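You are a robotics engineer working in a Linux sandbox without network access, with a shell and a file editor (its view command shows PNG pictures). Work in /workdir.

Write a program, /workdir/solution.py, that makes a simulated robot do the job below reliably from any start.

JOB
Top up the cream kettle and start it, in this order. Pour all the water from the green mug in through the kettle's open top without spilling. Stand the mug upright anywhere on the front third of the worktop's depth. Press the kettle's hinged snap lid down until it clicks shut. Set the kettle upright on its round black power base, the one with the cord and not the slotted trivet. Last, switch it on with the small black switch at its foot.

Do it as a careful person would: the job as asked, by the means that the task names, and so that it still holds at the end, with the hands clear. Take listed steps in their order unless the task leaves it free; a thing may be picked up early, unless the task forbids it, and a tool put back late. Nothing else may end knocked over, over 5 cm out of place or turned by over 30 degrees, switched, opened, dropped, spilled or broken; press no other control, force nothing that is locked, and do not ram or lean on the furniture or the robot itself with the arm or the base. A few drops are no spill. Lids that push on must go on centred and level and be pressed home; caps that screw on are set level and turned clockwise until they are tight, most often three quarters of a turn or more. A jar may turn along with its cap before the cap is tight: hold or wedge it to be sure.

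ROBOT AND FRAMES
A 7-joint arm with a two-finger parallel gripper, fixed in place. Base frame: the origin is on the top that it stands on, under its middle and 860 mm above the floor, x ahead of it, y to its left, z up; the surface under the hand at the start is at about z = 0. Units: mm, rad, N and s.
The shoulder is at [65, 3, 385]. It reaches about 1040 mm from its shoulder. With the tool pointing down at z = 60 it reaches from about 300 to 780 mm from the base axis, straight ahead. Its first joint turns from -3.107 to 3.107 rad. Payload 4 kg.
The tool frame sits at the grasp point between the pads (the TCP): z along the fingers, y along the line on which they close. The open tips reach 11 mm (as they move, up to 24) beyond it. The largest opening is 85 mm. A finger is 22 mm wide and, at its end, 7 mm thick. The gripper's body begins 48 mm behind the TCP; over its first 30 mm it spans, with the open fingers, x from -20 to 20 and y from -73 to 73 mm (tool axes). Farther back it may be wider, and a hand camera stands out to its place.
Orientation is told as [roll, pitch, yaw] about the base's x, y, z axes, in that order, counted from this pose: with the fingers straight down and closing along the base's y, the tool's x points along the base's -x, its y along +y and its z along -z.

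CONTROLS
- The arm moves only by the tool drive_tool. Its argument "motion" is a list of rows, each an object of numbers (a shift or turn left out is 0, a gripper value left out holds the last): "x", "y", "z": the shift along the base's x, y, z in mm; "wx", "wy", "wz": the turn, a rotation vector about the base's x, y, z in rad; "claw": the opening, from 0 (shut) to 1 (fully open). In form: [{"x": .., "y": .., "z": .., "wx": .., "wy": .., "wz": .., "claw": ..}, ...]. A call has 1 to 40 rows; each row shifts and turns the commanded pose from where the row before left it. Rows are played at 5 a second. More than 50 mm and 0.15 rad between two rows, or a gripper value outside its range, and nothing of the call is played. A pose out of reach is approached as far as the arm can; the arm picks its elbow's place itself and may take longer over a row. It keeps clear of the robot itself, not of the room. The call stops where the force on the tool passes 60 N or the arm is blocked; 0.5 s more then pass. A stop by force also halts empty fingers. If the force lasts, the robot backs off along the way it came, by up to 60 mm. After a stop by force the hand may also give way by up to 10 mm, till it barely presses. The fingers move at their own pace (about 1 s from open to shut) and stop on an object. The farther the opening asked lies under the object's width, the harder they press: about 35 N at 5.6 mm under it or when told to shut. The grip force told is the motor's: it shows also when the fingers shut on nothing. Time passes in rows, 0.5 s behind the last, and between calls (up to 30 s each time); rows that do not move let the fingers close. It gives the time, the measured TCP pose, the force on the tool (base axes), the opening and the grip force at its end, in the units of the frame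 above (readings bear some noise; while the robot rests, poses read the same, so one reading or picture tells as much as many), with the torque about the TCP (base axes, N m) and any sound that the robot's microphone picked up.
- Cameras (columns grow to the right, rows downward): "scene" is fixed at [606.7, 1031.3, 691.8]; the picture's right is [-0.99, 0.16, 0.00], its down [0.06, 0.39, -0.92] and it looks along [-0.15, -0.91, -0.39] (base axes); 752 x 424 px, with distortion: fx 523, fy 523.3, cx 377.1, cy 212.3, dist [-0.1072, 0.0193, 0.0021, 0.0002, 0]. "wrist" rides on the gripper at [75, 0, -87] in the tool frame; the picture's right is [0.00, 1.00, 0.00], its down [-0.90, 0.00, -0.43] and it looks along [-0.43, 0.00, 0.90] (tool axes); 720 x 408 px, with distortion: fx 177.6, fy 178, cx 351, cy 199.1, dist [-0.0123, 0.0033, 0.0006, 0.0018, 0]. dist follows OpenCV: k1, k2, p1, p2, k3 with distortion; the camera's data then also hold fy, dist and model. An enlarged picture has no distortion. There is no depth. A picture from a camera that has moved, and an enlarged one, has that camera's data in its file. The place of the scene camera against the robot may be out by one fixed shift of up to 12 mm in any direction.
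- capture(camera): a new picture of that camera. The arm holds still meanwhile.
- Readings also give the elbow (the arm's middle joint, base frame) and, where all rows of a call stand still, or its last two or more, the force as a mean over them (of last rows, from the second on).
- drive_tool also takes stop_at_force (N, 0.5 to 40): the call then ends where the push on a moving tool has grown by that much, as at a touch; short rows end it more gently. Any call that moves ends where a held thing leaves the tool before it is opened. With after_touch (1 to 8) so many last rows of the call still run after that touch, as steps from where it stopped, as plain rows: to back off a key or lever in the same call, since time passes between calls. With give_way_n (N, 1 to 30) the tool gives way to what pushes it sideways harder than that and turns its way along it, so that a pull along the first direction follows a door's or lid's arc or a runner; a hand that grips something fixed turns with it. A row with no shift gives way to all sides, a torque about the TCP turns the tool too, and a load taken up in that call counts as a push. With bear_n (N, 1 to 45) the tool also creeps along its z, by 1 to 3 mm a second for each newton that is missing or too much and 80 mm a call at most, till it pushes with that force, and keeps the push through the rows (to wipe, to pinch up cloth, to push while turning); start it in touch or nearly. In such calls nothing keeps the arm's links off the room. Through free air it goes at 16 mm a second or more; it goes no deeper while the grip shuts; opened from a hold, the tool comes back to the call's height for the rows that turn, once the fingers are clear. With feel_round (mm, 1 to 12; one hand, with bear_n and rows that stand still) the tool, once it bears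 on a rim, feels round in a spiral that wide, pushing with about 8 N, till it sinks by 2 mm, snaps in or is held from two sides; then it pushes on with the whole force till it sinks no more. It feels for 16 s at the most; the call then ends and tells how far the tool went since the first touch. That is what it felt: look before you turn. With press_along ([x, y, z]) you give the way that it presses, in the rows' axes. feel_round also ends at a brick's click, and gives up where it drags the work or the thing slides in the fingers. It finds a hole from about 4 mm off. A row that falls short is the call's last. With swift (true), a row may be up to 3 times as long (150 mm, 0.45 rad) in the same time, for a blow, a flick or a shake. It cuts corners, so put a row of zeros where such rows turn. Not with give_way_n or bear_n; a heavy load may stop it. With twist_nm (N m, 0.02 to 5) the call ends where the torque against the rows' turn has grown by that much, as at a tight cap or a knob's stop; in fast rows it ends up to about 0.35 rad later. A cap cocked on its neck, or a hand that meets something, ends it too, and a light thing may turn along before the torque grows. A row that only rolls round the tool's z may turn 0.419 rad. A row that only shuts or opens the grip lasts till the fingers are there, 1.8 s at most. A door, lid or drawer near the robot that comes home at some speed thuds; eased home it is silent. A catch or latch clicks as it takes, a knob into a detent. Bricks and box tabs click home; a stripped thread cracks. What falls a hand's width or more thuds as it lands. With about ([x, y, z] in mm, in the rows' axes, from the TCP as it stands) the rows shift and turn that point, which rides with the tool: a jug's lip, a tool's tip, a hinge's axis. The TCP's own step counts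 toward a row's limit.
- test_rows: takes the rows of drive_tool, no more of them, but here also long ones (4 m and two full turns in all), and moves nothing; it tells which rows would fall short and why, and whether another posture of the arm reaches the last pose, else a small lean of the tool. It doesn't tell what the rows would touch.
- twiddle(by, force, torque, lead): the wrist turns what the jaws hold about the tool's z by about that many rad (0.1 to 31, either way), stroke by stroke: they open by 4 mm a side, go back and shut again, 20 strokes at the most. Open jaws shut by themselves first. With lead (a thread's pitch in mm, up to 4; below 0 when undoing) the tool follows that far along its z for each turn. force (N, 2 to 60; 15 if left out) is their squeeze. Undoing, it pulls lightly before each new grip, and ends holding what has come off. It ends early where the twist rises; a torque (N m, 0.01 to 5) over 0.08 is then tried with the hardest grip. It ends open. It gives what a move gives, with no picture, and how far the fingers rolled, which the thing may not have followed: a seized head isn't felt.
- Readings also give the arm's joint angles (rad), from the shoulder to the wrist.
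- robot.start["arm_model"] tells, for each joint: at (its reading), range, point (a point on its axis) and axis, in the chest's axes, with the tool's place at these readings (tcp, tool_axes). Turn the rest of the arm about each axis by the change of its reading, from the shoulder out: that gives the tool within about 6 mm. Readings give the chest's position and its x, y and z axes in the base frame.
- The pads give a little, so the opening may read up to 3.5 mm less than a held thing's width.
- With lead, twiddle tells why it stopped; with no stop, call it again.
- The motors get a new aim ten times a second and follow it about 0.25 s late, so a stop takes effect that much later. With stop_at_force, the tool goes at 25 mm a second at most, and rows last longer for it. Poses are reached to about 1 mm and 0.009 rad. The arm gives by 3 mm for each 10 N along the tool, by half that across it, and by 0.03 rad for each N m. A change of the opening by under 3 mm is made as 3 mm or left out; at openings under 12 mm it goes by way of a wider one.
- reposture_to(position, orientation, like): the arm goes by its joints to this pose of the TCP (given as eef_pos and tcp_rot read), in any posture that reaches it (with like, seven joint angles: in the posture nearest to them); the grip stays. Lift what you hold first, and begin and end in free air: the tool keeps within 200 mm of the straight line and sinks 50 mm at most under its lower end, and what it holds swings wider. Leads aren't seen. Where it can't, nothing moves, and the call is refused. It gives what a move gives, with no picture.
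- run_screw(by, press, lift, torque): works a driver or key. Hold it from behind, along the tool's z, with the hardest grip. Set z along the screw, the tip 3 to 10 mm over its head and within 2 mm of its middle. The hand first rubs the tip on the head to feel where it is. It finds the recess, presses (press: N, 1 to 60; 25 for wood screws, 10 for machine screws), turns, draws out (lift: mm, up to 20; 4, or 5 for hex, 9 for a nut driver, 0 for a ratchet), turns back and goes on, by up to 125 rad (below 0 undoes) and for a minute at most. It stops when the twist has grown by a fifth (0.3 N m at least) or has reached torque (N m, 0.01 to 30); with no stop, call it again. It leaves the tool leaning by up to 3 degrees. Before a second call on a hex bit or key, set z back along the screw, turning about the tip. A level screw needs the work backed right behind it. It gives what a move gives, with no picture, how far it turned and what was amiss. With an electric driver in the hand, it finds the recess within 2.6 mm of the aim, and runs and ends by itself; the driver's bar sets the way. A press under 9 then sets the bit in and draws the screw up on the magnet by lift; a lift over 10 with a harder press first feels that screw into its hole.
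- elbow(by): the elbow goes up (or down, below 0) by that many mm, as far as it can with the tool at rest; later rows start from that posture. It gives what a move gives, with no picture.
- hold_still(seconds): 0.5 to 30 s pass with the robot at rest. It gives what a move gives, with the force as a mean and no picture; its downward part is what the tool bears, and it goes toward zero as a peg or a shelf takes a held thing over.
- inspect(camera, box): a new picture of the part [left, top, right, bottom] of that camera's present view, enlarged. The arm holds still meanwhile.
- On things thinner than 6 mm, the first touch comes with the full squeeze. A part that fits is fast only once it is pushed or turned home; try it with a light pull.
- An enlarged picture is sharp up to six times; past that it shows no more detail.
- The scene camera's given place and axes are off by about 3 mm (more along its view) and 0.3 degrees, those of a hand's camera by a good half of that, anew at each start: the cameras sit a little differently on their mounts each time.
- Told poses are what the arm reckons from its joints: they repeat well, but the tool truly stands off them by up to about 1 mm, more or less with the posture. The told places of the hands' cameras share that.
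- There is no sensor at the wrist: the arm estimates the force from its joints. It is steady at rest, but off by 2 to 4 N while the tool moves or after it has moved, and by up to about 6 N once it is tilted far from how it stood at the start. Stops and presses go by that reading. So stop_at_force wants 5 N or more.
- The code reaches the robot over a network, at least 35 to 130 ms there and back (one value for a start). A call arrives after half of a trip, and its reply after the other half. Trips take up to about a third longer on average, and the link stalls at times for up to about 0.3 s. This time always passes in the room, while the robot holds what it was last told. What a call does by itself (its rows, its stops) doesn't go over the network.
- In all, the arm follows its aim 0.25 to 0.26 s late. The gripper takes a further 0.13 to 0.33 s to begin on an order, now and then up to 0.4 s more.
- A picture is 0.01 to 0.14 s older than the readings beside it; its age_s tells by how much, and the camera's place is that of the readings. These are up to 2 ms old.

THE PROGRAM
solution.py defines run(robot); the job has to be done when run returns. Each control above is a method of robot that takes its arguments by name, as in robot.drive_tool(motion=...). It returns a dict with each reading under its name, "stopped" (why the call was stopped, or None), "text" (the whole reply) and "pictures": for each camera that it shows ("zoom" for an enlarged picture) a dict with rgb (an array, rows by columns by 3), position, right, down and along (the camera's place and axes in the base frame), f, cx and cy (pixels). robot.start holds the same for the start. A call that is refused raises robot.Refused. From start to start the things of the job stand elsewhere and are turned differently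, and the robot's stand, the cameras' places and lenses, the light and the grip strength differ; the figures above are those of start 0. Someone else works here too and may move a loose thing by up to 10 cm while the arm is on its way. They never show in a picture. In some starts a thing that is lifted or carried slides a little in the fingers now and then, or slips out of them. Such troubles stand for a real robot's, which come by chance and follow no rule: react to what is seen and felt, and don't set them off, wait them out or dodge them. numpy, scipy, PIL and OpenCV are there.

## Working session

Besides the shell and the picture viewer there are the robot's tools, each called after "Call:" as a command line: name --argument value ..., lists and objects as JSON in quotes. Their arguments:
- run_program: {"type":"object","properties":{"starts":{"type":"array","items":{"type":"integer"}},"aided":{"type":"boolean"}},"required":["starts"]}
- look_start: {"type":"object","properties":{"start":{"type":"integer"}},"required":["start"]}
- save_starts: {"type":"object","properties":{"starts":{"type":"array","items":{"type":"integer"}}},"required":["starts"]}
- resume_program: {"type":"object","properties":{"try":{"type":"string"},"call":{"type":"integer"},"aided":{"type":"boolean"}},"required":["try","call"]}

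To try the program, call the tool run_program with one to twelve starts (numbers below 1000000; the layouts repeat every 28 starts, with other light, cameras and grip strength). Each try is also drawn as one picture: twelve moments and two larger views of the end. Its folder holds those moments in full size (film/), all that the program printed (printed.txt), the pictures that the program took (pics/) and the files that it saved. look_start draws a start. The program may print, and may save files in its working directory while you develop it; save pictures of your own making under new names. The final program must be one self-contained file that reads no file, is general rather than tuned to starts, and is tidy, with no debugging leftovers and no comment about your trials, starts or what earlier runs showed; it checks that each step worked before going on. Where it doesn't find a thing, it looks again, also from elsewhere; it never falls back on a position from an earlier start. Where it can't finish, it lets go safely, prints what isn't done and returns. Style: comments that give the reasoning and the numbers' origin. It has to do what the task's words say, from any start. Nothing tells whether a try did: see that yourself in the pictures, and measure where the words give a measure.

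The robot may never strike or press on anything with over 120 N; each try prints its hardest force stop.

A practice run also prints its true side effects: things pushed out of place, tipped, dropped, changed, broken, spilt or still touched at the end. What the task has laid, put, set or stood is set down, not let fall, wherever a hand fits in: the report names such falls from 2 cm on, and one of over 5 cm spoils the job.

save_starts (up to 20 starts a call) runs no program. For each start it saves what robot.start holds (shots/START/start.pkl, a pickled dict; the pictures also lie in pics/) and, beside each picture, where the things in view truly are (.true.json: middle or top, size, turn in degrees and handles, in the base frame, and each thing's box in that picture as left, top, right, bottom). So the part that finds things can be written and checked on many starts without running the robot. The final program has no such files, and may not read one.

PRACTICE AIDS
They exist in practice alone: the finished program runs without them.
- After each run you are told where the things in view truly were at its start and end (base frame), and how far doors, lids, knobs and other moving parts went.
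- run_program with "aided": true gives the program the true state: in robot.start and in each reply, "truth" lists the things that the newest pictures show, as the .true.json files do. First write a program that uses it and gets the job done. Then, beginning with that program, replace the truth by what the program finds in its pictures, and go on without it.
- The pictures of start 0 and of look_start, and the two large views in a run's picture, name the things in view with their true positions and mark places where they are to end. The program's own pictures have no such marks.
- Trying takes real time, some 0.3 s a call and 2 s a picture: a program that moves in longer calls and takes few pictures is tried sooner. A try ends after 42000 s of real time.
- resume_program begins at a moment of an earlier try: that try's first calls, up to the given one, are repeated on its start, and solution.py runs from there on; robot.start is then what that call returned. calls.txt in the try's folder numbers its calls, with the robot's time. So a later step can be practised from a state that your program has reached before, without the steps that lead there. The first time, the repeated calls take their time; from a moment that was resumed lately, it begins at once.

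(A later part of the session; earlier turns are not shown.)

```bash
cd /workdir; cat src/c_arm.py
```

```text
# ---------------------------------------------------------------- the arm and its plans

class Arm:
    """Kinematics from the arm's own model, for stacks of joint angles."""

    def __init__(self, start):
        model = start["arm_model"]
        chest = pose(start["chest position"], np.array(start["chest axes"]).T)
        self.at, self.limits = np.array(model["at"]), np.array(model["range"])
        self.points = carried(chest, np.array(model["point"]))
        self.axes = unit(np.array(model["axis"]) @ chest[:3, :3].T)
        x, _, z = np.array(model["tool_axes"])
        self.tool = chest @ aimed(model["tcp"], z, x)
        self.shoulder = self.points[1]
        elbow, wrist = self.points[3], self.points[5]
        self.reach = np.linalg.norm(elbow - self.shoulder) + np.linalg.norm(wrist - elbow)
        self.wrist = carried(inverse(self.tool), wrist[None])

    def forward(self, q):
        """The tool's pose, and a point on each joint's axis with that axis."""
        turns = turned(times(q - self.at, self.axes))
        r, shift, points, axes = np.eye(3), np.zeros(q.shape[:-1] + (3,)), [], []
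        for i in range(7):
            points.append(r @ self.points[i] + shift)
            r = r @ turns[..., i, :, :]
            axes.append(r @ self.axes[i])
            shift = points[-1] - r @ self.points[i]
        return pose(shift, r) @ self.tool, np.stack(points, -2), np.stack(axes, -2)

    def solve(self, q, goal, rounds):
        """Steps of least joint motion toward a pose, which is how the arm itself moves.
        Gives the angles and whether they reach the pose."""
        for i in range(rounds + 1):
            tool, points, axes = self.forward(q)
            shift, turn = gap_between(tool, goal)
            miss = np.concatenate([shift / 1000, turn], -1)
            if i == rounds:
                return q, np.abs(miss).max(-1) < 0.002
            j = np.concatenate([np.cross(axes, place_of(tool)[..., None, :] - points) / 1000,
                                axes], -1)
            gram = np.swapaxes(j, -1, -2) @ j + 1e-5 * np.eye(6)
            step = (j @ np.linalg.solve(gram, miss[..., None]))[..., 0]
            step /= np.maximum(1, np.abs(step).max(-1, keepdims=True) / 0.5)
            q = np.clip(q + step, *self.limits.T)

    def postures(self, goals):
        """One posture for each goal, from a random elbow-up guess."""
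        wrist = carried(goals, self.wrist)[:, 0] - self.shoulder
        swing = RANDOM.uniform(-1, 1, len(goals))
        q = np.array([0, 0.6, 0, 1.4, 0, 0.8, 0]) + RANDOM.uniform(-1, 1, (len(goals), 7)) * [
            0, 0.3, 0, 0.3, 2.0, 1.0, 2.6]
        q[:, 0], q[:, 2] = np.arctan2(wrist[:, 1], wrist[:, 0]) + 0.7 * swing, 1.2 * swing
        q, reached = self.solve(q, goals, 20)
        return q, reached & (q[:, 1] > -0.3)  # not those that reach over the back

    def spare_angle(self, q):
        return np.minimum(q - self.limits[:, 0], self.limits[:, 1] - q).min(-1)

    def in_reach(self, tools):
        """A quick test by the wrist's distance; the folded elbow leaves it 245 mm out."""
        d = np.linalg.norm(carried(tools, self.wrist)[..., 0, :] - self.shoulder, axis=-1)
        return (d < self.reach - 8) & (d > 255)

    def clearance(self, q, world):
        """How near the links come to the room, and the hand to the links."""
        tool, points, _ = self.forward(q)
        shoulder, elbow, wrist = (points[..., i, None, :] for i in (1, 3, 5))
        upper = shoulder + times(np.linspace(0, 1, 6), elbow - shoulder)
        fore = elbow + times(np.linspace(0.2, 1, 5), wrist - elbow)
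        # The links are 90 mm thick; the housings of their joints stand out sideways.
        radii = np.array([55, 58, 65, 70, 62, 55, 50, 52, 60])
        room = (world.distance(np.concatenate([upper[..., 2:, :], fore], -2)) - radii).min(-1)
        column = self.shoulder - times([0, 80, 160, 240], UP)
        own = np.concatenate([upper[..., 1:4, :], np.broadcast_to(column, q.shape[:-1] + (4, 3))], -2)
        hand = carried(tool, np.array([[0, 0, 0], [0, 0, -70], [40, 0, -125], [0, 0, -220.0]]))
        apart = np.linalg.norm(hand[..., None, :] - own[..., None, :, :], axis=-1).min((-1, -2))
        return np.minimum(room, apart - 130)


# A stretch of a plan: paths of the tool (ways, poses, 4, 4), the fingers' opening, the
# clearance that it needs, what the hand may touch, and what it carries as (its balls, its
# pose in the tool's frame for each way, what it may touch).
Leg = namedtuple("Leg", "path opening margin touch load", defaults=(15.0, (), None))
Plan = namedtuple("Plan", "index paths posture cost")

ARM_MARGIN = 12.0
JOINT_MARGIN = 0.16  # nearer to a joint's end the arm leaves the path of least motion


def spare_room(arm, world, legs):
    """For each way, the least clearance that hand and load have beyond each leg's margin.
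    The legs' ends come first, since most ways fail there."""
    spare = np.where(np.all([arm.in_reach(leg.path).all(1) for leg in legs], 0), np.inf, -1)
    for part, leg in product((np.s_[-1:], np.s_[:-1]), legs[::-1]):
        live = spare > 0
        path = leg.path[live, part]
        if not path.size:
            continue
        room = least_gap(lambda p: world.distance(p, leg.touch), path, hand_balls(leg.opening))
        if leg.load:
            parts, held, touch = leg.load
            path = path @ np.broadcast_to(held, (len(live), 4, 4))[live, None]
            room = np.minimum(room, least_gap(lambda p: world.distance(p, touch), path, parts))
        spare[live] = np.minimum(spare[live], room.min(-1) - leg.margin)
    return spare


def arm_cost(arm, world, path, q):
    """Follows paths from the postures q. The cost grows as joints near their ends, as links
    near the room, and where joints must race; it is endless where a path can't be gone."""
    cost = np.full(len(q), np.inf)
    live, angles = np.arange(len(q)), q[:, None]
    for i in range(path.shape[1]):
        q, fine = arm.solve(angles[:, -1], path[live, i], 3)
        fine &= (arm.spare_angle(q) > JOINT_MARGIN) & (np.abs(q - angles[:, -1]).max(1) < 0.7)
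        live, angles = live[fine], np.concatenate([angles, q[:, None]], 1)[fine]
        if not len(live):
            return cost
    joints = arm.spare_angle(angles).min(1)
    race = np.abs(np.diff(angles, axis=1)).max((1, 2))
    room = arm.clearance(angles[:, 1:], world).min(1)
    cost[live] = np.where(room > ARM_MARGIN, 0, np.inf) + (
        2 * np.maximum(0.45 - joints, 0) + np.maximum(50 - room, 0) / 60
        + 2 * np.maximum(race - 0.4, 0))
    return cost


def best_way(arm, world, ways, posture=None, near=None, patience=16):
    """The cheapest way that hand and arm can go, or None. `ways` are their costs and a
    function that gives the legs of some of them. The way begins in the given posture, or
    else in the one that suits it best, with a small preference for those near to `near`."""
    cost, legs_of = ways
    order = np.argsort(cost + RANDOM.uniform(0, 0.05, len(cost)))[:np.isfinite(cost).sum()]
    best = None
    while patience and len(order) and not (best and best.cost < cost[order[0]] + 0.2):
        pool, total = order[:0], np.zeros(0)
        while len(order) and len(pool) < 24:
            batch, order = order[:60], order[60:]
            room = spare_room(arm, world, legs_of(batch))
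            pool = np.r_[pool, batch[room > 0]]
            total = np.r_[total, (cost[batch] + np.maximum(10 - room, 0) / 25)[room > 0]]
        if not len(pool):
            break
        patience -= 1
        legs = legs_of(pool)
        path = np.concatenate([leg.path for leg in legs], 1)
        if posture is None:
            tried = np.repeat(np.arange(len(pool)), max(8, 200 // len(pool)))
            q, fine = arm.postures(path[tried, 0])
        else:
            tried = np.arange(len(pool))
            q, fine = arm.solve(np.tile(posture, (len(pool), 1)), path[:, 0], 6)
        tried, q = tried[fine], q[fine]
        total = total[tried] + arm_cost(arm, world, path[tried], q)
        if near is not None:
            total += 0.02 * np.abs(q - near).sum(1)
        if total.min(initial=np.inf) < (best.cost if best else np.inf):
            i = np.argmin(total)
            best = Plan(pool[tried[i]], [leg.path[tried[i]] for leg in legs], q[i], total[i])
    return best


def find_route(arm, world, start, goal, opening):
    """Postures from start to goal with straight, clear joint moves between them. The stops
    to choose from are retreats from both ends, postures with the hand in the free air ahead,
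    and random ones between those. A move is only checked once the shortest route wants it."""
    hand, ends = hand_balls(opening), np.array([start, goal])

    def room(q):
        return np.minimum(arm.clearance(q, world), least_gap(world.distance, arm.forward(q)[0], hand))

    def clear(a, b):
        q = np.linspace(a, b, 2 + int(np.abs(a - b).sum() / 0.04))
        # 30 mm to spare, but near the route's ends, which may be closer to things.
        need = (end_room[:, None] - 4 + 40 * np.abs(q - ends[:, None]).max(-1)).min(0)
        return (room(q) > np.minimum(need, 30)).all()

    end_room = room(ends)
    if clear(start, goal):
        return ends
    end, up, back = choices([0, 1], [0, 70, 150, 260, 380], [0, 60, 120])
    retreats = ends[end.astype(int)]
    retreats = arm.solve(retreats, raised(backed(arm.forward(retreats)[0], back), up), 8)[0]
    retreats = retreats[room(retreats) > end_room[end.astype(int)]]
    shoulders = [(start[0], 0, start[2]), (0, 0, 0), (-0.5, 0.3, 0), (0.5, 0.3, 0)]
    ahead = np.array([[*shoulder, 1.45, q[4], np.clip(q[5], -1.4, 1.4), q[6]]
                      for shoulder in shoulders for q in (start, ends.mean(0), goal)])
    for spread in (0.2, 0.4, 0.7, 1.0):
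        a, b = (group[RANDOM.integers(0, len(group), 400)]
                for group in (np.vstack([ends, retreats]), np.vstack([ends, ahead])))
        stops = a + RANDOM.uniform(0, 1, (400, 1)) * (b - a)
        stops += RANDOM.normal(size=stops.shape) * RANDOM.uniform(0, spread, (400, 1))
        stops = np.vstack([ahead, stops[arm.spare_angle(stops) > JOINT_MARGIN]])
        stops = np.vstack([ends, retreats, stops[room(stops) > 42][:80]])
        length = np.linalg.norm((stops[:, None] - stops) * [1, 1, 0.7, 0.8, 0.5, 0.6, 0.3], axis=-1)
        length = length ** 1.3 + 0.25
        passed = set()
        for _ in range(400):
            total, before = dijkstra(length, indices=0, return_predecessors=True)
            if np.isinf(total[1]):
                break
            route = [1]
            while route[0]:
                route.insert(0, before[route[0]])
            for i, j in zip(route, route[1:]):
                if (i, j) not in passed and not clear(stops[i], stops[j]):
                    length[i, j] = length[j, i] = np.inf
                    break
                passed.add((i, j))
            else:
                return stops[route]
    raise Trouble("there is no clear route for the arm")
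```

```bash
cd /workdir; cat src/d_ways.py src/e_hand.py
```

```text
# ---------------------------------------------------------------- ways to do each step
# Each function gives the costs of many ways and a function that makes the legs of some.

STAND_OFF = 90.0  # the hand stops this far short of a thing and looks at it again
HOVER = 25.0  # a carried thing's last stop over the place where it is set down
OVER_LID, OVER_CLUTTER = 335.0, CLUTTER + 40  # carrying heights; the open lid's top is at 305
PINCH = 48.0  # the opening that passes the kettle's handle or knob with 11 mm on each side


def slanted(turn, dip):
    """The direction with this heading that points down by this angle."""
    return times(np.cos(dip), heading(turn)) - times(np.sin(dip), UP)


def at_height(t, z):
    return raised(t, z - t[..., 2, 3])


def across(start, spot, swing, z, steps=9):
    """Paths of an upright thing at the height z to a spot, turning by swing on the way."""
    share = np.linspace(0, 1, steps)
    places = place_of(start) + times(share, (spot - place_of(start))[..., None, :])
    return at_height(upright(places, yaw_of(start) + swing[:, None] * share), z)


def swings(start, yaw, long_way):
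    """The turn from a pose's yaw to another yaw, the short or the long way round."""
    swing = wrapped(yaw - yaw_of(start))
    return swing - long_way * np.sign(swing) * 2 * np.pi


def taking(grip, opening, name):
    """The legs on which the open hand comes to a grip along its fingers."""
    return [Leg(chain(backed(grip, STAND_OFF)), opening),
            Leg(chain(backed(grip, STAND_OFF / 2), grip), opening, 6, (name,))]


def leaving(grip, opening, name):
    return [Leg(chain(grip, backed(grip, STAND_OFF), steps=2), opening, 6, (name,))]


def holding(path, grip, name, margin=10.0, on=None):
    """The leg on which the hand carries a thing along a path of that thing."""
    parts, width = (MUG_BALLS, 78) if name == "mug" else (KETTLE_BALLS, 24)
    return [Leg(path @ grip[..., None, :, :], width, margin, (name,), (parts, inverse(grip), (name, on)))]


def front_spots(world, away_from, apart):
    """Places along the middle of the front third, the better the farther from a thing."""
    x, y = choices(np.arange(-700, -160, 30), -DEPTH / 6 + np.array([-35, 0, 35]))
    spots = carried(world.room, np.column_stack([x, y, 0 * x]))
    crowded = np.maximum(apart - np.linalg.norm(spots - place_of(away_from), axis=1), 0)
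    return spots, crowded / 150 + np.abs(y + DEPTH / 6) / 200


def mug_grips(turn, dip, z, short):
    """Tool poses in the mug's frame across its middle, if the mug leaves room for them."""
    grips = backed(aimed(times(z, UP), slanted(turn, dip), heading(turn) + UP), short)
    handle = least_gap(lambda p: to_line(p, MUG_HANDLE), grips, finger_balls(80)) - MUG_HANDLE_RADIUS
    return grips[np.minimum(least_gap(to_mug, grips, PALM_BALLS), handle) > 4.5]


# To pour, the hand comes almost level with the mug's handle beyond the fingertips. It holds
# the mug at half its height, 5 mm short of its axis so that the palm clears the rim.
# Where there is no room for that, it comes more steeply and has to hold it higher.
POUR_GRIPS = np.concatenate([
    mug_grips(*choices(np.arange(-50, 51, 10) * DEG, np.array([14, 22]) * DEG, [48], [5])),
    mug_grips(*choices(np.r_[-50:51:20, 150:211:20] * DEG, np.array([36, 52]) * DEG, [64], [5]))])
TOP_GRIPS = mug_grips(*choices(np.r_[-45:46:15, 135:226:15] * DEG, np.array([55, 70, 85]) * DEG, [66], [0]))

# The lip's height over the kettle's rim at each tilt, so that the mug's wall and foot clear
# the rim by 15 mm. Water first runs back along the wall, so the lip starts past the middle.
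POUR_TILT = np.array([0, 15, 30, 45, 60, 75, 90, 102, 114]) * DEG
POUR_HEIGHT = np.array([122, 118, 106, 88, 66, 44, 26, 20, 20])
POUR_AHEAD = np.array([10, 10, 12, 14, 14, 12, 7, 1, -5])


def pouring(middle, lip, toward):
    """The mug's poses as it tilts over the point of its rim at the angle `lip`."""
    middle, lip, toward = (np.asarray(v)[:, None] for v in (middle, lip, toward))
    where = middle + times(POUR_AHEAD, heading(toward)) + times(POUR_HEIGHT, UP)
    tilt = turned(times(POUR_TILT, heading(toward + np.pi / 2)))
    return (pose(where, tilt) @ upright((0, 0, 0), toward - lip)
            @ pose(-MUG_RADIUS * heading(lip) - MUG_HEIGHT * UP))


def pour_ways(world, mug, held=None):
    """From the mug's pose to the end of the pour. The open lid often forces the mug higher.
    Water that meets a finger or the handle is thrown about, so the lip keeps from both."""
    grips = POUR_GRIPS if held is None else held[None]
    which, aside, toward, extra, shy = choices(
        range(len(grips)), np.arange(-52.5, 53, 15) * DEG, np.arange(0, 360, 10) * DEG,
        [5, 35, 65, 100, 115], [0, 8])
    which = which.astype(int)
    lip = wrapped(np.arctan2(grips[which, 1, 2], grips[which, 0, 2]) + aside)
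    swing = swings(mug, toward - lip, 0)
    cost = (extra / 110 + shy / 40 + 0.6 * (aside / (60 * DEG)) ** 4 + 0.1 * np.abs(swing)
            + np.maximum(60 - np.abs(lip) / DEG, 0) / 50 + 0.5 * (grips[which, 2, 2] < -0.5))
    middle = carried(world.kettle, times(-shy, EX) + times(KETTLE_HEIGHT + extra, UP))

    def legs(i):
        grip, pour = grips[which[i]], pouring(middle[i], lip[i], toward[i])
        over = across(mug, place_of(pour[:, 0]), swing[i], OVER_LID)
        lift = taking(mug @ grip, FULL_OPENING, "mug") + holding(
            chain(raised(mug, HOVER), over[:, 0], steps=4), grip, "mug")
        return (lift if held is None else []) + holding(over, grip, "mug") + holding(
            np.concatenate([chain(over[:, -1], pour[:, 0], steps=2), pour[:, 1:]], 1), grip, "mug", 12)

    return np.where(np.abs(lip) > 39 * DEG, cost, np.inf), legs


def mug_down_ways(world, mug, held):
    """From the mug's pose in the air to a place on the front third, and off it."""
    spots, spot_cost = front_spots(world, world.kettle, 380)
    which, swing = choices(range(len(spots)), np.arange(-165, 166, 15) * DEG)
    which = which.astype(int)

    def legs(i):
        over = across(mug, spots[which[i]], swing[i], max(mug[2, 3], HOVER))
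        down = chain(over[:, -1], at_height(over[:, -1], HOVER), steps=4)
        return (holding(over, held, "mug") + holding(down, held, "mug")
                + leaving(at_height(over[:, -1], 0) @ held, FULL_OPENING, "mug"))

    return spot_cost[which] + 0.08 * np.abs(swing), legs


def shift_ways(world, name, goal):
    """To stand the mug or the kettle at a goal from where it can be taken for its step.
    The mug is lifted from above; the kettle is drawn over the worktop."""
    thing = getattr(world, name)
    grips, costs, opening, z = ((TOP_GRIPS, 1 + TOP_GRIPS[:, 2, 2], FULL_OPENING, HOVER) if name == "mug"
                                else (DRAW_GRIPS, DRAW_COSTS, PINCH, 0))
    which, long_way = choices(range(len(grips)), [0, 1]).astype(int)
    grip, swing = grips[which], swings(thing, yaw_of(goal), long_way)

    def legs(i):
        path = across(thing, place_of(goal), swing[i], z, 13)
        return (taking(thing @ grip[i], opening, name) + holding(path[:, 1:], grip[i], name, 5, "top")
                + leaving(goal @ grip[i], opening, name))

    return np.where(np.abs(swing) < 230 * DEG, costs[which] + 0.2 * np.abs(swing), np.inf), legs


def pointing(lean, toward, roll):
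    """Poses of the shut hand, leaning to point toward a heading, that have the lowest part of
    the fingertips at the origin: the middle of their end, of an edge, or a corner."""
    tools = aimed((0, 0, 0), slanted(toward, np.pi / 2 - lean), heading(toward) + UP) @ upright((0, 0, 0), roll)
    corners = carried(tools, np.array([[x, y, tip_reach(0)] for x in (-10, 10) for y in (-6, 6)]))
    weight = np.exp(-corners[..., 2:] / 1.5)
    lowest = (weight * corners).sum(1) / weight.sum(1)
    lowest[:, 2] = corners[..., 2].min(1)
    return pose(-lowest) @ tools


def pressing(spot, hands, touch):
    """The legs on which the fingertips come to a spot and straight down on it."""
    on = pose(spot) @ hands
    return [Leg(chain(backed(raised(on, 20), STAND_OFF)), 0), Leg(chain(raised(on, 20)), 0, 7),
            Leg(chain(raised(on, -4)), 0, 4, (touch,))]


def lid_ways(world):
    """The fingertips sweep the open lid over by its knob; a lid that lies on its catch they
    press straight down on its knob, since a push from the side would slide the kettle."""
    lean, toward, roll = choices(np.array([6, 18, 30, 42, 54]) * DEG, np.arange(0, 360, 20) * DEG,
                                 np.array([0, 90, -90]) * DEG)
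    hands = pointing(lean, toward, roll)
    knob = carried(lid_frame(world.lid), KNOB[None])[0]
    behind, swept, knob = carried(world.kettle, knob + np.array([[42, 0, -4], [-50, 0, -4], [0, 0, 0]]))

    def legs(i):
        if world.lid < LID_OPEN / 2:
            return pressing(knob, hands[i], "lid")
        start = pose(behind) @ hands[i]
        return [Leg(chain(backed(start, STAND_OFF)), 0), Leg(chain(start), 0, 10),
                Leg(chain(pose(swept) @ hands[i]), 0, 10, ("lid",))]

    return lean ** 2 + 0.15 * np.abs(roll), legs


def switch_ways(world):
    """The hand leans in from outside, so that it clears the kettle's body and handle."""
    lean, aside, roll = choices(np.array([12, 24, 36]) * DEG, np.arange(-60, 61, 30) * DEG,
                                np.array([0, 90, -90, 180]) * DEG)
    paddle = world.kettle @ switch_frame()
    hands = pointing(lean, yaw_of(paddle) + np.pi + aside, roll)
    return (lean ** 2 + 0.1 * np.abs(aside) + 0.15 * np.abs(roll),
            lambda i: pressing(carried(paddle, PRESS_POINT[None])[0], hands[i], "switch"))


def draw_grips():
    """Tool poses in the kettle's frame that pinch the top bar of its handle from above, and
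    their costs; for a handle that is out of reach, also some that pinch the knob."""
    dip, side = choices(np.arange(75, 126, 10) * DEG, [-1, 1])
    bar = aimed([98, 0, 184], slanted(0 * dip, dip), times(side, EX))
    turn, dip = choices(np.arange(0, 360, 30) * DEG, np.array([55, 70]) * DEG)
    knob = backed(aimed(KNOB - 6 * UP, slanted(turn, dip), UP), tip_reach(2 * KNOB_RADIUS) - 3)
    grips = np.concatenate([bar, knob])
    lid = least_gap(lambda p: to_lid(p, 0), grips, PALM_BALLS)
    return grips[lid > 8], (1 + grips[:, 2, 2] + 1.5 * (np.arange(len(grips)) >= len(bar)))[lid > 8]


def wrench_grips():
    """Tool poses in the kettle's frame with one finger inside the upright bar of the handle
    and one outside it. Pads on the bar's sides would let the 1.5 kg swing down between them.
    The hand stands 10 degrees off the tangent, so that its knuckle clears the body."""
    side, dip = choices([-1, 1], np.array([20, 32, 44]) * DEG)
    return backed(aimed([127, 0, 116], slanted(side * 100 * DEG, dip), UP), -2)


(DRAW_GRIPS, DRAW_COSTS), WRENCH_GRIPS = draw_grips(), wrench_grips()
BASE_YAWS = np.arange(0, 360, 10) * DEG


def base_yaw_costs(arm, world):
    """How well the kettle's handle and switch are clear, and the switch can be pressed, for
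    each turn of the kettle on its base."""
    costs = []
    for yaw in BASE_YAWS:
        there = world.but(kettle=upright(place_of(world.base) + BASE_SEAT * UP, yaw), lid=0)
        room = least_gap(lambda p: there.distance(p, ("kettle",)), there.kettle, KETTLE_JUTS)
        cost, legs = switch_ways(there)
        press = spare_room(arm, there, legs(np.arange(len(cost)))) if room > 5 else np.zeros(1)
        costs.append(2 / (1 + (press > 0).sum()) + 4 / room if (press > 0).any() else np.inf)
    return np.array(costs)


def kettle_ways(world, yaw_costs, kettle, held=None):
    """From the kettle's pose to the base, and off its handle."""
    grips = WRENCH_GRIPS if held is None else held[None]
    which, yaw, long_way = choices(range(len(grips)), range(len(BASE_YAWS)), [0, 1]).astype(int)
    swing = swings(kettle, BASE_YAWS[yaw], long_way)
    dip = -np.arcsin(grips[which, 2, 2])
    cost = yaw_costs[yaw] + 0.1 * np.abs(swing) + 0.5 * np.abs(dip - 32 * DEG)

    def legs(i):
        grip, over = grips[which[i]], across(kettle, place_of(world.base), swing[i], OVER_CLUTTER, 13)
        seated = at_height(over[:, -1], BASE_SEAT)
        lift = taking(kettle @ grip, PINCH, "kettle") + holding(
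            chain(raised(kettle, HOVER), over[:, 0], steps=2), grip, "kettle", 6)
        down = Leg(chain(raised(seated, HOVER), seated) @ grip[:, None], 24, 6, ("kettle",))
        return ((lift if held is None else []) + holding(over, grip, "kettle", 6) + [down]
                + leaving(seated @ grip, PINCH, "kettle"))

    return np.where(np.abs(swing) < 260 * DEG, cost, np.inf), legs


def goals(world, name):
    """Where to stand a thing that can't be taken where it is, the likeliest first. The hand
    has most room for the mug from the open front, and for the kettle with its handle toward
    the front or the back."""
    thing, other = (world.mug, world.kettle) if name == "mug" else (world.kettle, world.mug)
    spots, cost = front_spots(world, other, 330)
    cost += np.linalg.norm(spots - place_of(thing), axis=1) / 300
    out = np.linalg.norm(spots[:, :2] - [60, 0], axis=1)
    cost += np.maximum(np.abs(out - (330 if name == "mug" else 560)) - 40, 0) / 80
    which, yaw = choices(range(len(spots)), np.array(
        [-130, -90, -50] if name == "mug" else [-150, -120, -60, -30, 0, 160, 185]) * DEG + yaw_of(world.room))
    cost = cost[which.astype(int)] + 0.25 * np.abs(swings(thing, yaw, 0))
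    order = np.argsort(cost + RANDOM.uniform(0, 0.4, len(cost)))[:30]
    return upright(spots[which[order].astype(int)], yaw[order])
# ---------------------------------------------------------------- the robot's controls

FINGERS_DOWN = np.diag([-1.0, 1, -1])  # the tool's axes at roll, pitch and yaw 0
ROW_TIME, MOST_ROWS = 0.2, 40


class Hand:
    """Moves in terms of poses, and keeps the latest readings."""

    def __init__(self, robot):
        self.robot, self.arm, self.sounds = robot, Arm(robot.start), []
        self.note(robot.start)

    def note(self, reply):
        turn = Rotation.from_euler("xyz", reply["tcp_rot"]).as_matrix()
        self.tool = pose(reply["eef_pos"], turn @ FINGERS_DOWN)
        self.q, self.width = np.array(reply["joint angles"]), reply["grip_width"]
        self.force, self.stopped = np.array(reply["wrist_force"]), reply.get("stopped")
        if reply.get("heard"):
            self.sounds.append(str(reply["heard"]))

    def wait(self, seconds=0.5):
        self.note(self.robot.hold_still(seconds=seconds))

    def open_to(self, width):
        self.note(self.robot.drive_tool(motion=[{"claw": width / FULL_OPENING}]))

    def glide(self, path, speed=150.0, swing=0.5, **options):
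        """Along the poses, at no more than these mm and rad a second, easing in and out.
        Rows count from the measured pose, which makes up for the arm's sag under a load.
        Tells whether the end was reached."""
        path = np.concatenate([self.tool[None], np.reshape(path, (-1, 4, 4))])
        shift, turn = (np.linalg.norm(v, axis=-1) for v in gap_between(path[:-1], path[1:]))
        due = np.r_[0, np.cumsum(np.maximum(shift / speed, turn / swing) / ROW_TIME + 1e-6)]
        calls = int(np.ceil(due[-1] / (MOST_ROWS - 3)))
        count = int(np.ceil(due[-1] / calls)) + 2
        ease = np.minimum(3, np.minimum(np.arange(count) + 1, count - np.arange(count)))
        for call in range(calls):
            at = np.interp((call + np.r_[0, np.cumsum(ease)] / ease.sum()) * due[-1] / calls,
                           due, np.arange(len(path)))
            before = np.minimum(at.astype(int), len(path) - 2)
            poses = part_way(path[before], path[before + 1], at - before)
            rows = np.concatenate(gap_between(poses[:-1], poses[1:]), 1).tolist()
            self.note(self.robot.drive_tool(
                motion=[dict(zip(("x", "y", "z", "wx", "wy", "wz"), row)) for row in rows], **options))
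            if self.stopped:
                return False
        return True

    def move(self, path, *pace, **options):
        """A glide on which nothing should be met."""
        goal = np.reshape(path, (-1, 4, 4))[-1]
        if not self.glide(path, *pace, **options):
            raise Trouble(f"a move was stopped: {self.stopped}")
        if np.linalg.norm(place_of(goal) - place_of(self.tool)) > 12:
            raise Trouble("a move fell short")

    def travel(self, world, posture, goal):
        """By the joints to a posture, in hops so short that the arm keeps to the route."""
        route = find_route(self.arm, world, self.q, posture, max(self.width, 0))
        for a, b in zip(route, route[1:]):
            for q in np.linspace(a, b, 2 + int(np.abs(b - a).max() / 0.6))[1:]:
                tool = self.arm.forward(q)[0]
                turn = Rotation.from_matrix(tool[:3, :3] @ FINGERS_DOWN).as_euler("xyz")
                self.note(self.robot.reposture_to(
                    position=place_of(tool).tolist(), orientation=turn.tolist(), like=q.tolist()))
                if self.stopped:
                    raise Trouble(f"the arm was stopped on its way: {self.stopped}")
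        if np.linalg.norm(place_of(goal) - place_of(self.tool)) > 2:
            self.move(goal)
```

```bash
cd /workdir; cat dev/load.py dev/x_common.py dev/t9.py dev/mk.sh dev/lib0.py dev/pr.sh
```

```text
import sys,glob,pickle,time,json; sys.path.insert(0,'/workdir/dev')
for _f in sorted(glob.glob('/workdir/src/?_*.py')): exec(compile(open(_f).read(),_f,'exec'))
import truth as TR
np.set_printoptions(precision=2,suppress=True,linewidth=170)
def true_pose(t,off):
    y=t['yaw']*DEG; p=np.array(t['centre'])-off*heading(y); p[2]=0; return upright(p,y)
def true_world(s):
    T=TR.things(s); c,U,V=TR.roomT(s); w=World()
    w.room=upright(c+8*U+9*V,np.arctan2(U[1],U[0])); w.mug=true_pose(T['mug'],19); w.kettle=true_pose(T['kettle'],31.33)
    b=np.array(T['kettle base']['top']); b[2]=0; w.base=upright(b,0)
    g=(np.arange(151)-75)*4.; X,Y=np.meshgrid(g,g); P=carried(w.base,np.stack([X,Y,0*X],-1))-c; P=np.stack([P@U,P@V,0*X],-1)
    d=np.minimum(to_line(P,np.array([[-400,-480,0],[-250,-455,0.]]))-42,to_line(P,np.array([[-410,-325,0],[-255,-360,0.]]))-42)
    d=np.minimum(d,to_box(P,np.array([-550,-510,-9]),np.array([-190,-255,9.])))
    w.tall=(w.base,4.,np.minimum(d,300-np.maximum(abs(X),abs(Y))))
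    return w
def start(s): return pickle.load(open(f'/workdir/shots/{s}/start.pkl','rb'))
def hp(t): # heading and dip of the tool
    z=t[:3,2]; return round(np.arctan2(z[1],z[0])/DEG),round(-np.arcsin(z[2])/DEG)
def why(arm,w,ways,n=600):
    cost,f=ways; i=np.random.default_rng(0).choice(len(cost),min(n,len(cost)),replace=False); legs=f(i)
    for k,leg in enumerate(legs):
        re=arm.in_reach(leg.path)
        h=least_gap(lambda p:w.distance(p,leg.touch),leg.path,hand_balls(leg.opening))>leg.margin
        print(' leg',k,'reach',re.mean(0),'\n    hand',h.mean(0))
        if leg.load:
            parts,held,touch=leg.load
            print('    load',(least_gap(lambda p:w.distance(p,touch),leg.path@np.broadcast_to(held,(len(i),4,4))[:,None],parts)>leg.margin).mean(0))
    print(' all',(spare_room(arm,w,legs)>0).mean())

# ======== dev only
import os,re,sys,pickle,time,json
sys.path.insert(0,'/workdir/dev'); import truth as TR
np.set_printoptions(precision=2,suppress=True,linewidth=170)
START=int(re.search(r'start(\d+)',os.getcwd()).group(1))
def true_pose(t,off):
    y=t['yaw']*DEG; p=np.array(t['centre'])-off*heading(y); p[2]=0; return upright(p,y)
def true_world(s):
    T=TR.things(s); c,U,V=TR.roomT(s); w=World()
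    w.room=upright(c+8*U+9*V,np.arctan2(U[1],U[0])); w.mug=true_pose(T['mug'],19); w.kettle=true_pose(T['kettle'],31.33)
    b=np.array(T['kettle base']['top']); b[2]=0; w.base=upright(b,0)
    g=(np.arange(151)-75)*4.; X,Y=np.meshgrid(g,g); P=carried(w.base,np.stack([X,Y,0*X],-1))-c; P=np.stack([P@U,P@V,0*X],-1)
    d=np.minimum(to_line(P,np.array([[-400,-480,0],[-250,-455,0.]]))-42,to_line(P,np.array([[-410,-325,0],[-255,-360,0.]]))-42)
    d=np.minimum(d,to_box(P,np.array([-550,-510,-9]),np.array([-190,-255,9.])))
    w.tall=(w.base,4.,np.minimum(d,300-np.maximum(abs(X),abs(Y))))
    return w
def hp(t):
    z=t[:3,2]; return round(np.arctan2(z[1],z[0])/DEG),round(-np.arcsin(z[2])/DEG)
class Spy:
    """robot wrapper that keeps the truth and logs"""
    def __init__(s,r,verbose=True):
        s.r=r; s.start=dict(r.start); s.Refused=r.Refused; s.T={}; s.n=0; s.v=verbose; s.last={}; s.f=open('spy.txt','w')
        if 'arm_model' not in s.start:
            st=pickle.load(open(f'/workdir/shots/{START%28}/start.pkl','rb')); s.start['arm_model']=st['arm_model']
        s.upd(r.start)
    def upd(s,r):
        ch=[]
        for t in r.get('truth',[]):
            if t['name']=='mug' and t['centre'][2]>560: continue
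            if t['name'] not in ('mug','kettle','kettle lid','kettle switch','kettle base') or t['name']=='kettle base' and 'top' not in t: continue
            v=[t.get(k) for k in ('centre','top','yaw','tilt','now') if k in t]
            if t['name'] in('kettle lid','kettle switch'): v=round(t['now'])
            if s.last.get(t['name'],v)!=v: ch.append((t['name'].replace('kettle ',''),v))
            s.last[t['name']]=v; s.T[t['name']]=t
        return ch
    def __getattr__(s,name):
        f=getattr(s.r,name)
        def g(**k):
            r=f(**k); s.n+=1; ch=s.upd(r)
            if s.v and ('eef_pos' in r and (name!='reposture_to' or r['stopped']) or ch):
                print(' ',s.n,name[:5],*([r['time_s'],np.round(r['eef_pos']).astype(int),'F',np.round(r['wrist_force']).astype(int),'w',r['grip_width'],round(r['finger_force']),(r['stopped'] or '')[:60],r.get('heard','')] if 'eef_pos' in r else []),str(ch).replace('.0,',',').replace('.0]',']').replace("'",'') if ch else '',flush=True,file=s.f)
            return r
        return g
exec(open('/workdir/dev/load.py').read())
print(len(POUR_GRIPS),len(TOP_GRIPS),len(DRAW_GRIPS)) if sys.argv[2]=='0' else 0
jit=int(sys.argv[1])
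def jiggle(w,name,rng):
    for k in range(100):
        a=rng.uniform(0,7); t=upright(place_of(getattr(w,name))+rng.uniform(40,100)*heading(a),yaw_of(getattr(w,name))+rng.uniform(-.4,.4))
        parts=MUG_BALLS if name=='mug' else KETTLE_BALLS
        if least_gap(lambda p:w.distance(p,(name,'top')),t,parts)>15 and (inverse(w.room)@t)[1,3]<-45: setattr(w,name,t); return
def stage(arm,w,name,ways,limit):
    p=best_way(arm,w,ways(w),patience=8)
    if p and p.cost<limit: return '-',p
    for k,g in enumerate(goals(w,name)):
        sh=best_way(arm,w,shift_ways(w,name,g),patience=3)
        if not sh: continue
        w2=w.but(**{name:g}); p2=best_way(arm,w2,ways(w2),patience=6)
        if p2 and p2.cost<limit+k*.1:
            d=gap_between(getattr(w,name),g); setattr(w,name,g); return 'shift#%d %.0fmm %.0fdeg c%.1f'%(k,np.linalg.norm(d[0]),d[1][2]/DEG,sh.cost),p2
    return 'NOSHIFT',p
def end(arm,p):
    q=p.posture
    for t in np.concatenate(p.paths): q=arm.solve(q,t,4)[0]
    return q
for s in map(int,sys.argv[2:]):
    arm=Arm(start(s)); w=true_world(s); t=time.time(); o=[s]
    if jit: rng=np.random.default_rng(s+100*jit); jiggle(w,'mug',rng); jiggle(w,'kettle',rng)
    how,p=stage(arm,w,'mug',lambda w:pour_ways(w,w.mug),1.7); o+=['MUG',how]
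    if p:
        g=inverse(w.mug)@p.paths[1][-1]; o+=['%.2f'%p.cost,hp(g),'x%d'%round((p.paths[-1][2]@inverse(g))[2,3]-223)]
        q=p.posture
        for T in np.concatenate(p.paths[:4]): q=arm.solve(q,T,4)[0]
        d=best_way(arm,w,mug_down_ways(w,p.paths[3][-1]@inverse(g),g),posture=q); o+=['down',d and '%.2f'%d.cost]
        if d: w.mug=d.paths[-1][0]@inverse(g)
    else: o+=['NONE']
    o+=['%.0fs'%(time.time()-t)]; t=time.time()
    p=best_way(arm,w,lid_ways(w)); o+=['| lid',p and '%.2f'%p.cost]; w.lid=LID_AJAR
    p=best_way(arm,w,lid_ways(w)); o+=[p and '%.2f'%p.cost]; w.lid=0
    yc=base_yaw_costs(arm,w); o+=['| yaws',int(np.isfinite(yc).sum())]
    how,p=stage(arm,w,'kettle',lambda w:kettle_ways(w,yc,w.kettle),2.2); o+=['KET',how]
    if p:
        g=inverse(w.kettle)@p.paths[1][-1]; w.kettle=p.paths[-1][0]@inverse(g); o+=['%.2f'%p.cost,hp(g),'yaw',round(wrapped(yaw_of(w.kettle)-yaw_of(w.room))/DEG)]
        p=best_way(arm,w,switch_ways(w)); o+=['| sw',p and '%.2f'%p.cost]
    else: o+=['NONE']
    print(*o,'%.0fs'%(time.time()-t),flush=True)
#!/bin/bash
cd /workdir; for f in src/?_*.py dev/x_common.py dev/$1; do cat $f; echo; echo; done > solution.py
import numpy as np, cv2, json, pickle
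from scipy.spatial.transform import Rotation as Rot
def loadpic(path):
    d=json.load(open(path[:-4]+'.json'))
    d={k:(np.array(v,float) if isinstance(v,list) else v) for k,v in d.items()}
    d['rgb']=cv2.imread(path)[:,:,::-1].copy(); return d
def project(pic,P):
    d=np.asarray(P,float)-pic['position']
    z=d@pic['along']; x=d@pic['right']/z; y=d@pic['down']/z
    if pic.get('dist') is not None:
        k1,k2,p1,p2,k3=pic['dist']; r2=x*x+y*y; s=1+r2*(k1+r2*(k2+r2*k3))
        x,y=x*s+2*p1*x*y+p2*(r2+2*x*x), y*s+p1*(r2+2*y*y)+2*p2*x*y
    return np.stack([pic['f']*x+pic['cx'],pic.get('fy',pic['f'])*y+pic['cy']],-1)
def ray(pic,uv):
    uv=np.asarray(uv,float); xd=(uv[...,0]-pic['cx'])/pic['f']; yd=(uv[...,1]-pic['cy'])/pic.get('fy',pic['f'])
    x,y=xd.copy(),yd.copy()
    if pic.get('dist') is not None:
        k1,k2,p1,p2,k3=pic['dist']
        for _ in range(12):
            r2=x*x+y*y; s=1+r2*(k1+r2*(k2+r2*k3))
            x,y=(xd-2*p1*x*y-p2*(r2+2*x*x))/s,(yd-p1*(r2+2*y*y)-2*p2*x*y)/s
    return x[...,None]*pic['right']+y[...,None]*pic['down']+pic['along']
def onplane(pic,uv,n,p0):
    r=ray(pic,uv); n=np.array(n,float); t=((np.array(p0)-pic['position'])@n)/(r@n)
    return pic['position']+t[...,None]*r
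def rectify(pic,o,a,b,ra,rb,s=3):
    """picture of plane o+a*u+b*v; u right, v up"""
    U,V=np.meshgrid(np.arange(ra[0],ra[1],1/s),np.arange(rb[1],rb[0],-1/s))
    P=np.array(o)+U[...,None]*np.array(a)+V[...,None]*np.array(b)
    uv=project(pic,P).astype(np.float32)
    im=cv2.remap(np.ascontiguousarray(pic['rgb'][:,:,::-1]),uv[...,0],uv[...,1],cv2.INTER_CUBIC)
    im=(255*(im/255.)**.6).astype(np.uint8)
    return im
def grid(im,ra,rb,s=3,step=20):
    im=im.copy(); ov=im.copy()
    for u in range(int(np.ceil(ra[0]/step))*step,int(ra[1]),step):
        x=int(round((u-ra[0])*s)); cv2.line(ov,(x,0),(x,im.shape[0]),(0,255,255),1); cv2.putText(im,str(u),(x+1,10),0,.35,(0,0,255),1)
    for v in range(int(np.ceil(rb[0]/step))*step,int(rb[1]),step):
        y=int(round((rb[1]-v)*s)); cv2.line(ov,(0,y),(im.shape[1],y),(0,255,255),1); cv2.putText(im,str(v),(0,y-1),0,.35,(0,0,255),1)
    return cv2.addWeighted(im,.75,ov,.25,0)
#!/bin/bash
for n in "$@"; do d=$(ls -d /workdir/runs/$n*); echo "== $d"; cut -c1-220 $d/printed.txt; done
```

```bash
cd /workdir; cat dev/truth.py dev/mont.py dev/x1.py; ls runs; ls shots; python3 - <<'E'
import json
print(json.dumps(json.load(open('/workdir/shots/0/pics/000_wrist.true.json')))[:3000])
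E
python3 dev/mont.py view/m1.png 2 408 shots/0/pics/000_wrist.png shots/0/pics/000_scene.png shots/7/pics/000_wrist.png shots/7/pics/000_scene.png shots/13/pics/000_wrist.png shots/13/pics/000_scene.png
```

```text
import json,numpy as np
def things(s):
    T={}
    for c in ('wrist','scene'):
        for t in json.load(open(f'/workdir/shots/{s%28}/pics/000_{c}.true.json'))['things']:
            if t['name']=='mug' and t['centre'][2]>560: continue
            T[t['name']]=t
    return T
def room(s):
    """yaw, u of the worktop's end, v of its front edge"""
    s%=28; yaw={7:45,10:45,21:-45}.get(s,0); T=things(s)
    if 'worktop' in T: return 0.,T['worktop']['top'][0]+775.5,93.
    if s==18: return 0.,889.5,93.
    a=np.radians(yaw); b=T['kettle base']['top']; return a,round((b[0]*np.cos(a)+b[1]*np.sin(a)-667)/50)*50+789.5,93.
def roomT(s):
    a,u,v=room(s); U=np.array([np.cos(a),np.sin(a),0]); V=np.array([-np.sin(a),np.cos(a),0]); return u*U+v*V,U,V
import sys,cv2,numpy as np
def mont(files,out,cols=2,h=None,label=True):
    ims=[cv2.imread(f) if isinstance(f,str) else f for f in files]
    if h: ims=[cv2.resize(i,(int(i.shape[1]*h/i.shape[0]),h),interpolation=cv2.INTER_AREA if i.shape[0]>h else cv2.INTER_CUBIC) for i in ims]
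    H=max(i.shape[0] for i in ims); W=max(i.shape[1] for i in ims)
    rows=(len(ims)+cols-1)//cols
    M=np.zeros((rows*H,cols*W,3),np.uint8)
    for k,i in enumerate(ims):
        if label and isinstance(files[k],str): cv2.putText(i,files[k].split('/')[-1][:-4],(4,14),0,.5,(0,255,255),1)
        M[k//cols*H:k//cols*H+i.shape[0],k%cols*W:k%cols*W+i.shape[1]]=i
    cv2.imwrite(out,M)
if __name__=='__main__':
    mont(sys.argv[4:],sys.argv[1],int(sys.argv[2]),int(sys.argv[3]) or None)
PAR=json.load(open('/workdir/dev/par.json'))[str(START)]
def run(robot):
    global POUR_AHEAD,POUR_HEIGHT
    R=Spy(robot); h=Hand(R); w=true_world(START); print(PAR)
    G=mug_grips(); G=G[G[:,2,2]>-.5]
    cost,legs=pour_ways(w,G,w.mug,False)
    which,aside,toward,extra,shy=choices(range(len(G)), np.arange(-60, 61, 15) * DEG, np.arange(0, 360, 12) * DEG,[0, 20, 40], [0, 10, 20])
    POUR_HEIGHT=POUR_HEIGHT+PAR.get('up',0); POUR_AHEAD=POUR_AHEAD+PAR.get('ahead',0)
    cost=np.where((abs(abs(aside/DEG)-PAR['aside'])<1)&(extra<=PAR.get('extra',0))&(shy<=PAR.get('shy',0)),cost,np.inf)
    p=best_way(h.arm,w,(cost,legs),near=h.q)
    if p is None: print('NO PLAN'); return
    g=inverse(w.mug)@p.paths[1][-1]; i=p.index
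    print('grip',hp(g),round(g[2,3]),'aside',round(aside[i]/DEG),'toward rel',round(wrapped(toward[i]-yaw_of(w.kettle))/DEG),extra[i],shy[i])
    h.travel(w,p.posture,p.paths[0][0]); R.capture(camera='wrist')
    m=true_pose(R.T['mug'],19)
    if np.linalg.norm(place_of(m)-place_of(w.mug))>3: print('MUG MOVED'); return
    h.move(p.paths[1],60); h.open_to(0); h.move(p.paths[2][0],40); h.move(p.paths[2][1:],120,.4); R.capture(camera='wrist')
    h.move(p.paths[3],150,PAR['rate']*DEG); h.wait(2); R.capture(camera='wrist'); R.capture(camera='scene')
    h.move(p.paths[3][::-1],150,.6); h.move(p.paths[2][::-1]); h.glide(raised(p.paths[1][-1],-3),25,stop_at_force=6); h.open_to(85); h.move(p.paths[0])
003_start3
004_start3
005_start14
006_start14
007_start20
008_start20
009_start11
009_start39
009_start67
011_start123
011_start151
011_start179
011_start207
011_start235
011_start95
013_start263
013_start291
013_start319
013_start347
013_start375
013_start403
0
1
10
11
12
123
13
14
15
16
17
18
19
2
20
21
22
23
24
25
26
27
3
39
4
5
6
67
7
8
9
{"time_s": 0.0, "things": [{"name": "mug", "centre": [357.0, 17.0, 48.0], "size": [116.0, 78.0, 95.0], "yaw": 138.0, "tilt": 0, "foot_top_z": [0.0, 95.0], "handles": [[317.0, 53.0, 56.0]], "box": [315, 120, 349, 157]}, {"name": "kettle", "centre": [621.0, -1.0, 98.0], "size": [219.0, 156.0, 196.0], "yaw": 155.0, "tilt": 0, "foot_top_z": [0.0, 196.0], "handles": [[536.0, 39.0, 113.0]], "box": [306, 189, 351, 262]}, {"name": "worktop", "top": [114.0, -32.0, 0.0], "size": [1551.0, 250.0], "yaw": 180.0, "box": [54, -13, 365, 263]}, {"name": "kettle lid", "centre": [601.0, 8.0, 256.0], "handles": [[582.0, 17.0, 276.0]], "moves": "turns", "axis": [-0.43, -0.9, 0.0], "pivot": [593.0, 12.0, 199.0], "now": 81.9, "shut_open": [0.0, 82.0], "box": [306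, 226, 350, 264]}, {"name": "kettle base", "top": [767.0, -496.0, 17.0], "size": [20.0, 20.0], "yaw": 180.0}, {"name": "kettle switch", "centre": [640.0, 97.0, 22.0], "handles": [[640.0, 102.0, 26.0]], "moves": "turns", "axis": [-1.0, -0.08, 0.0], "pivot": [643.0, 58.0, 22.0], "now": -0.0, "shut_open": [0.0, 14.0], "box": [350, 209, 363, 216]}]}
```

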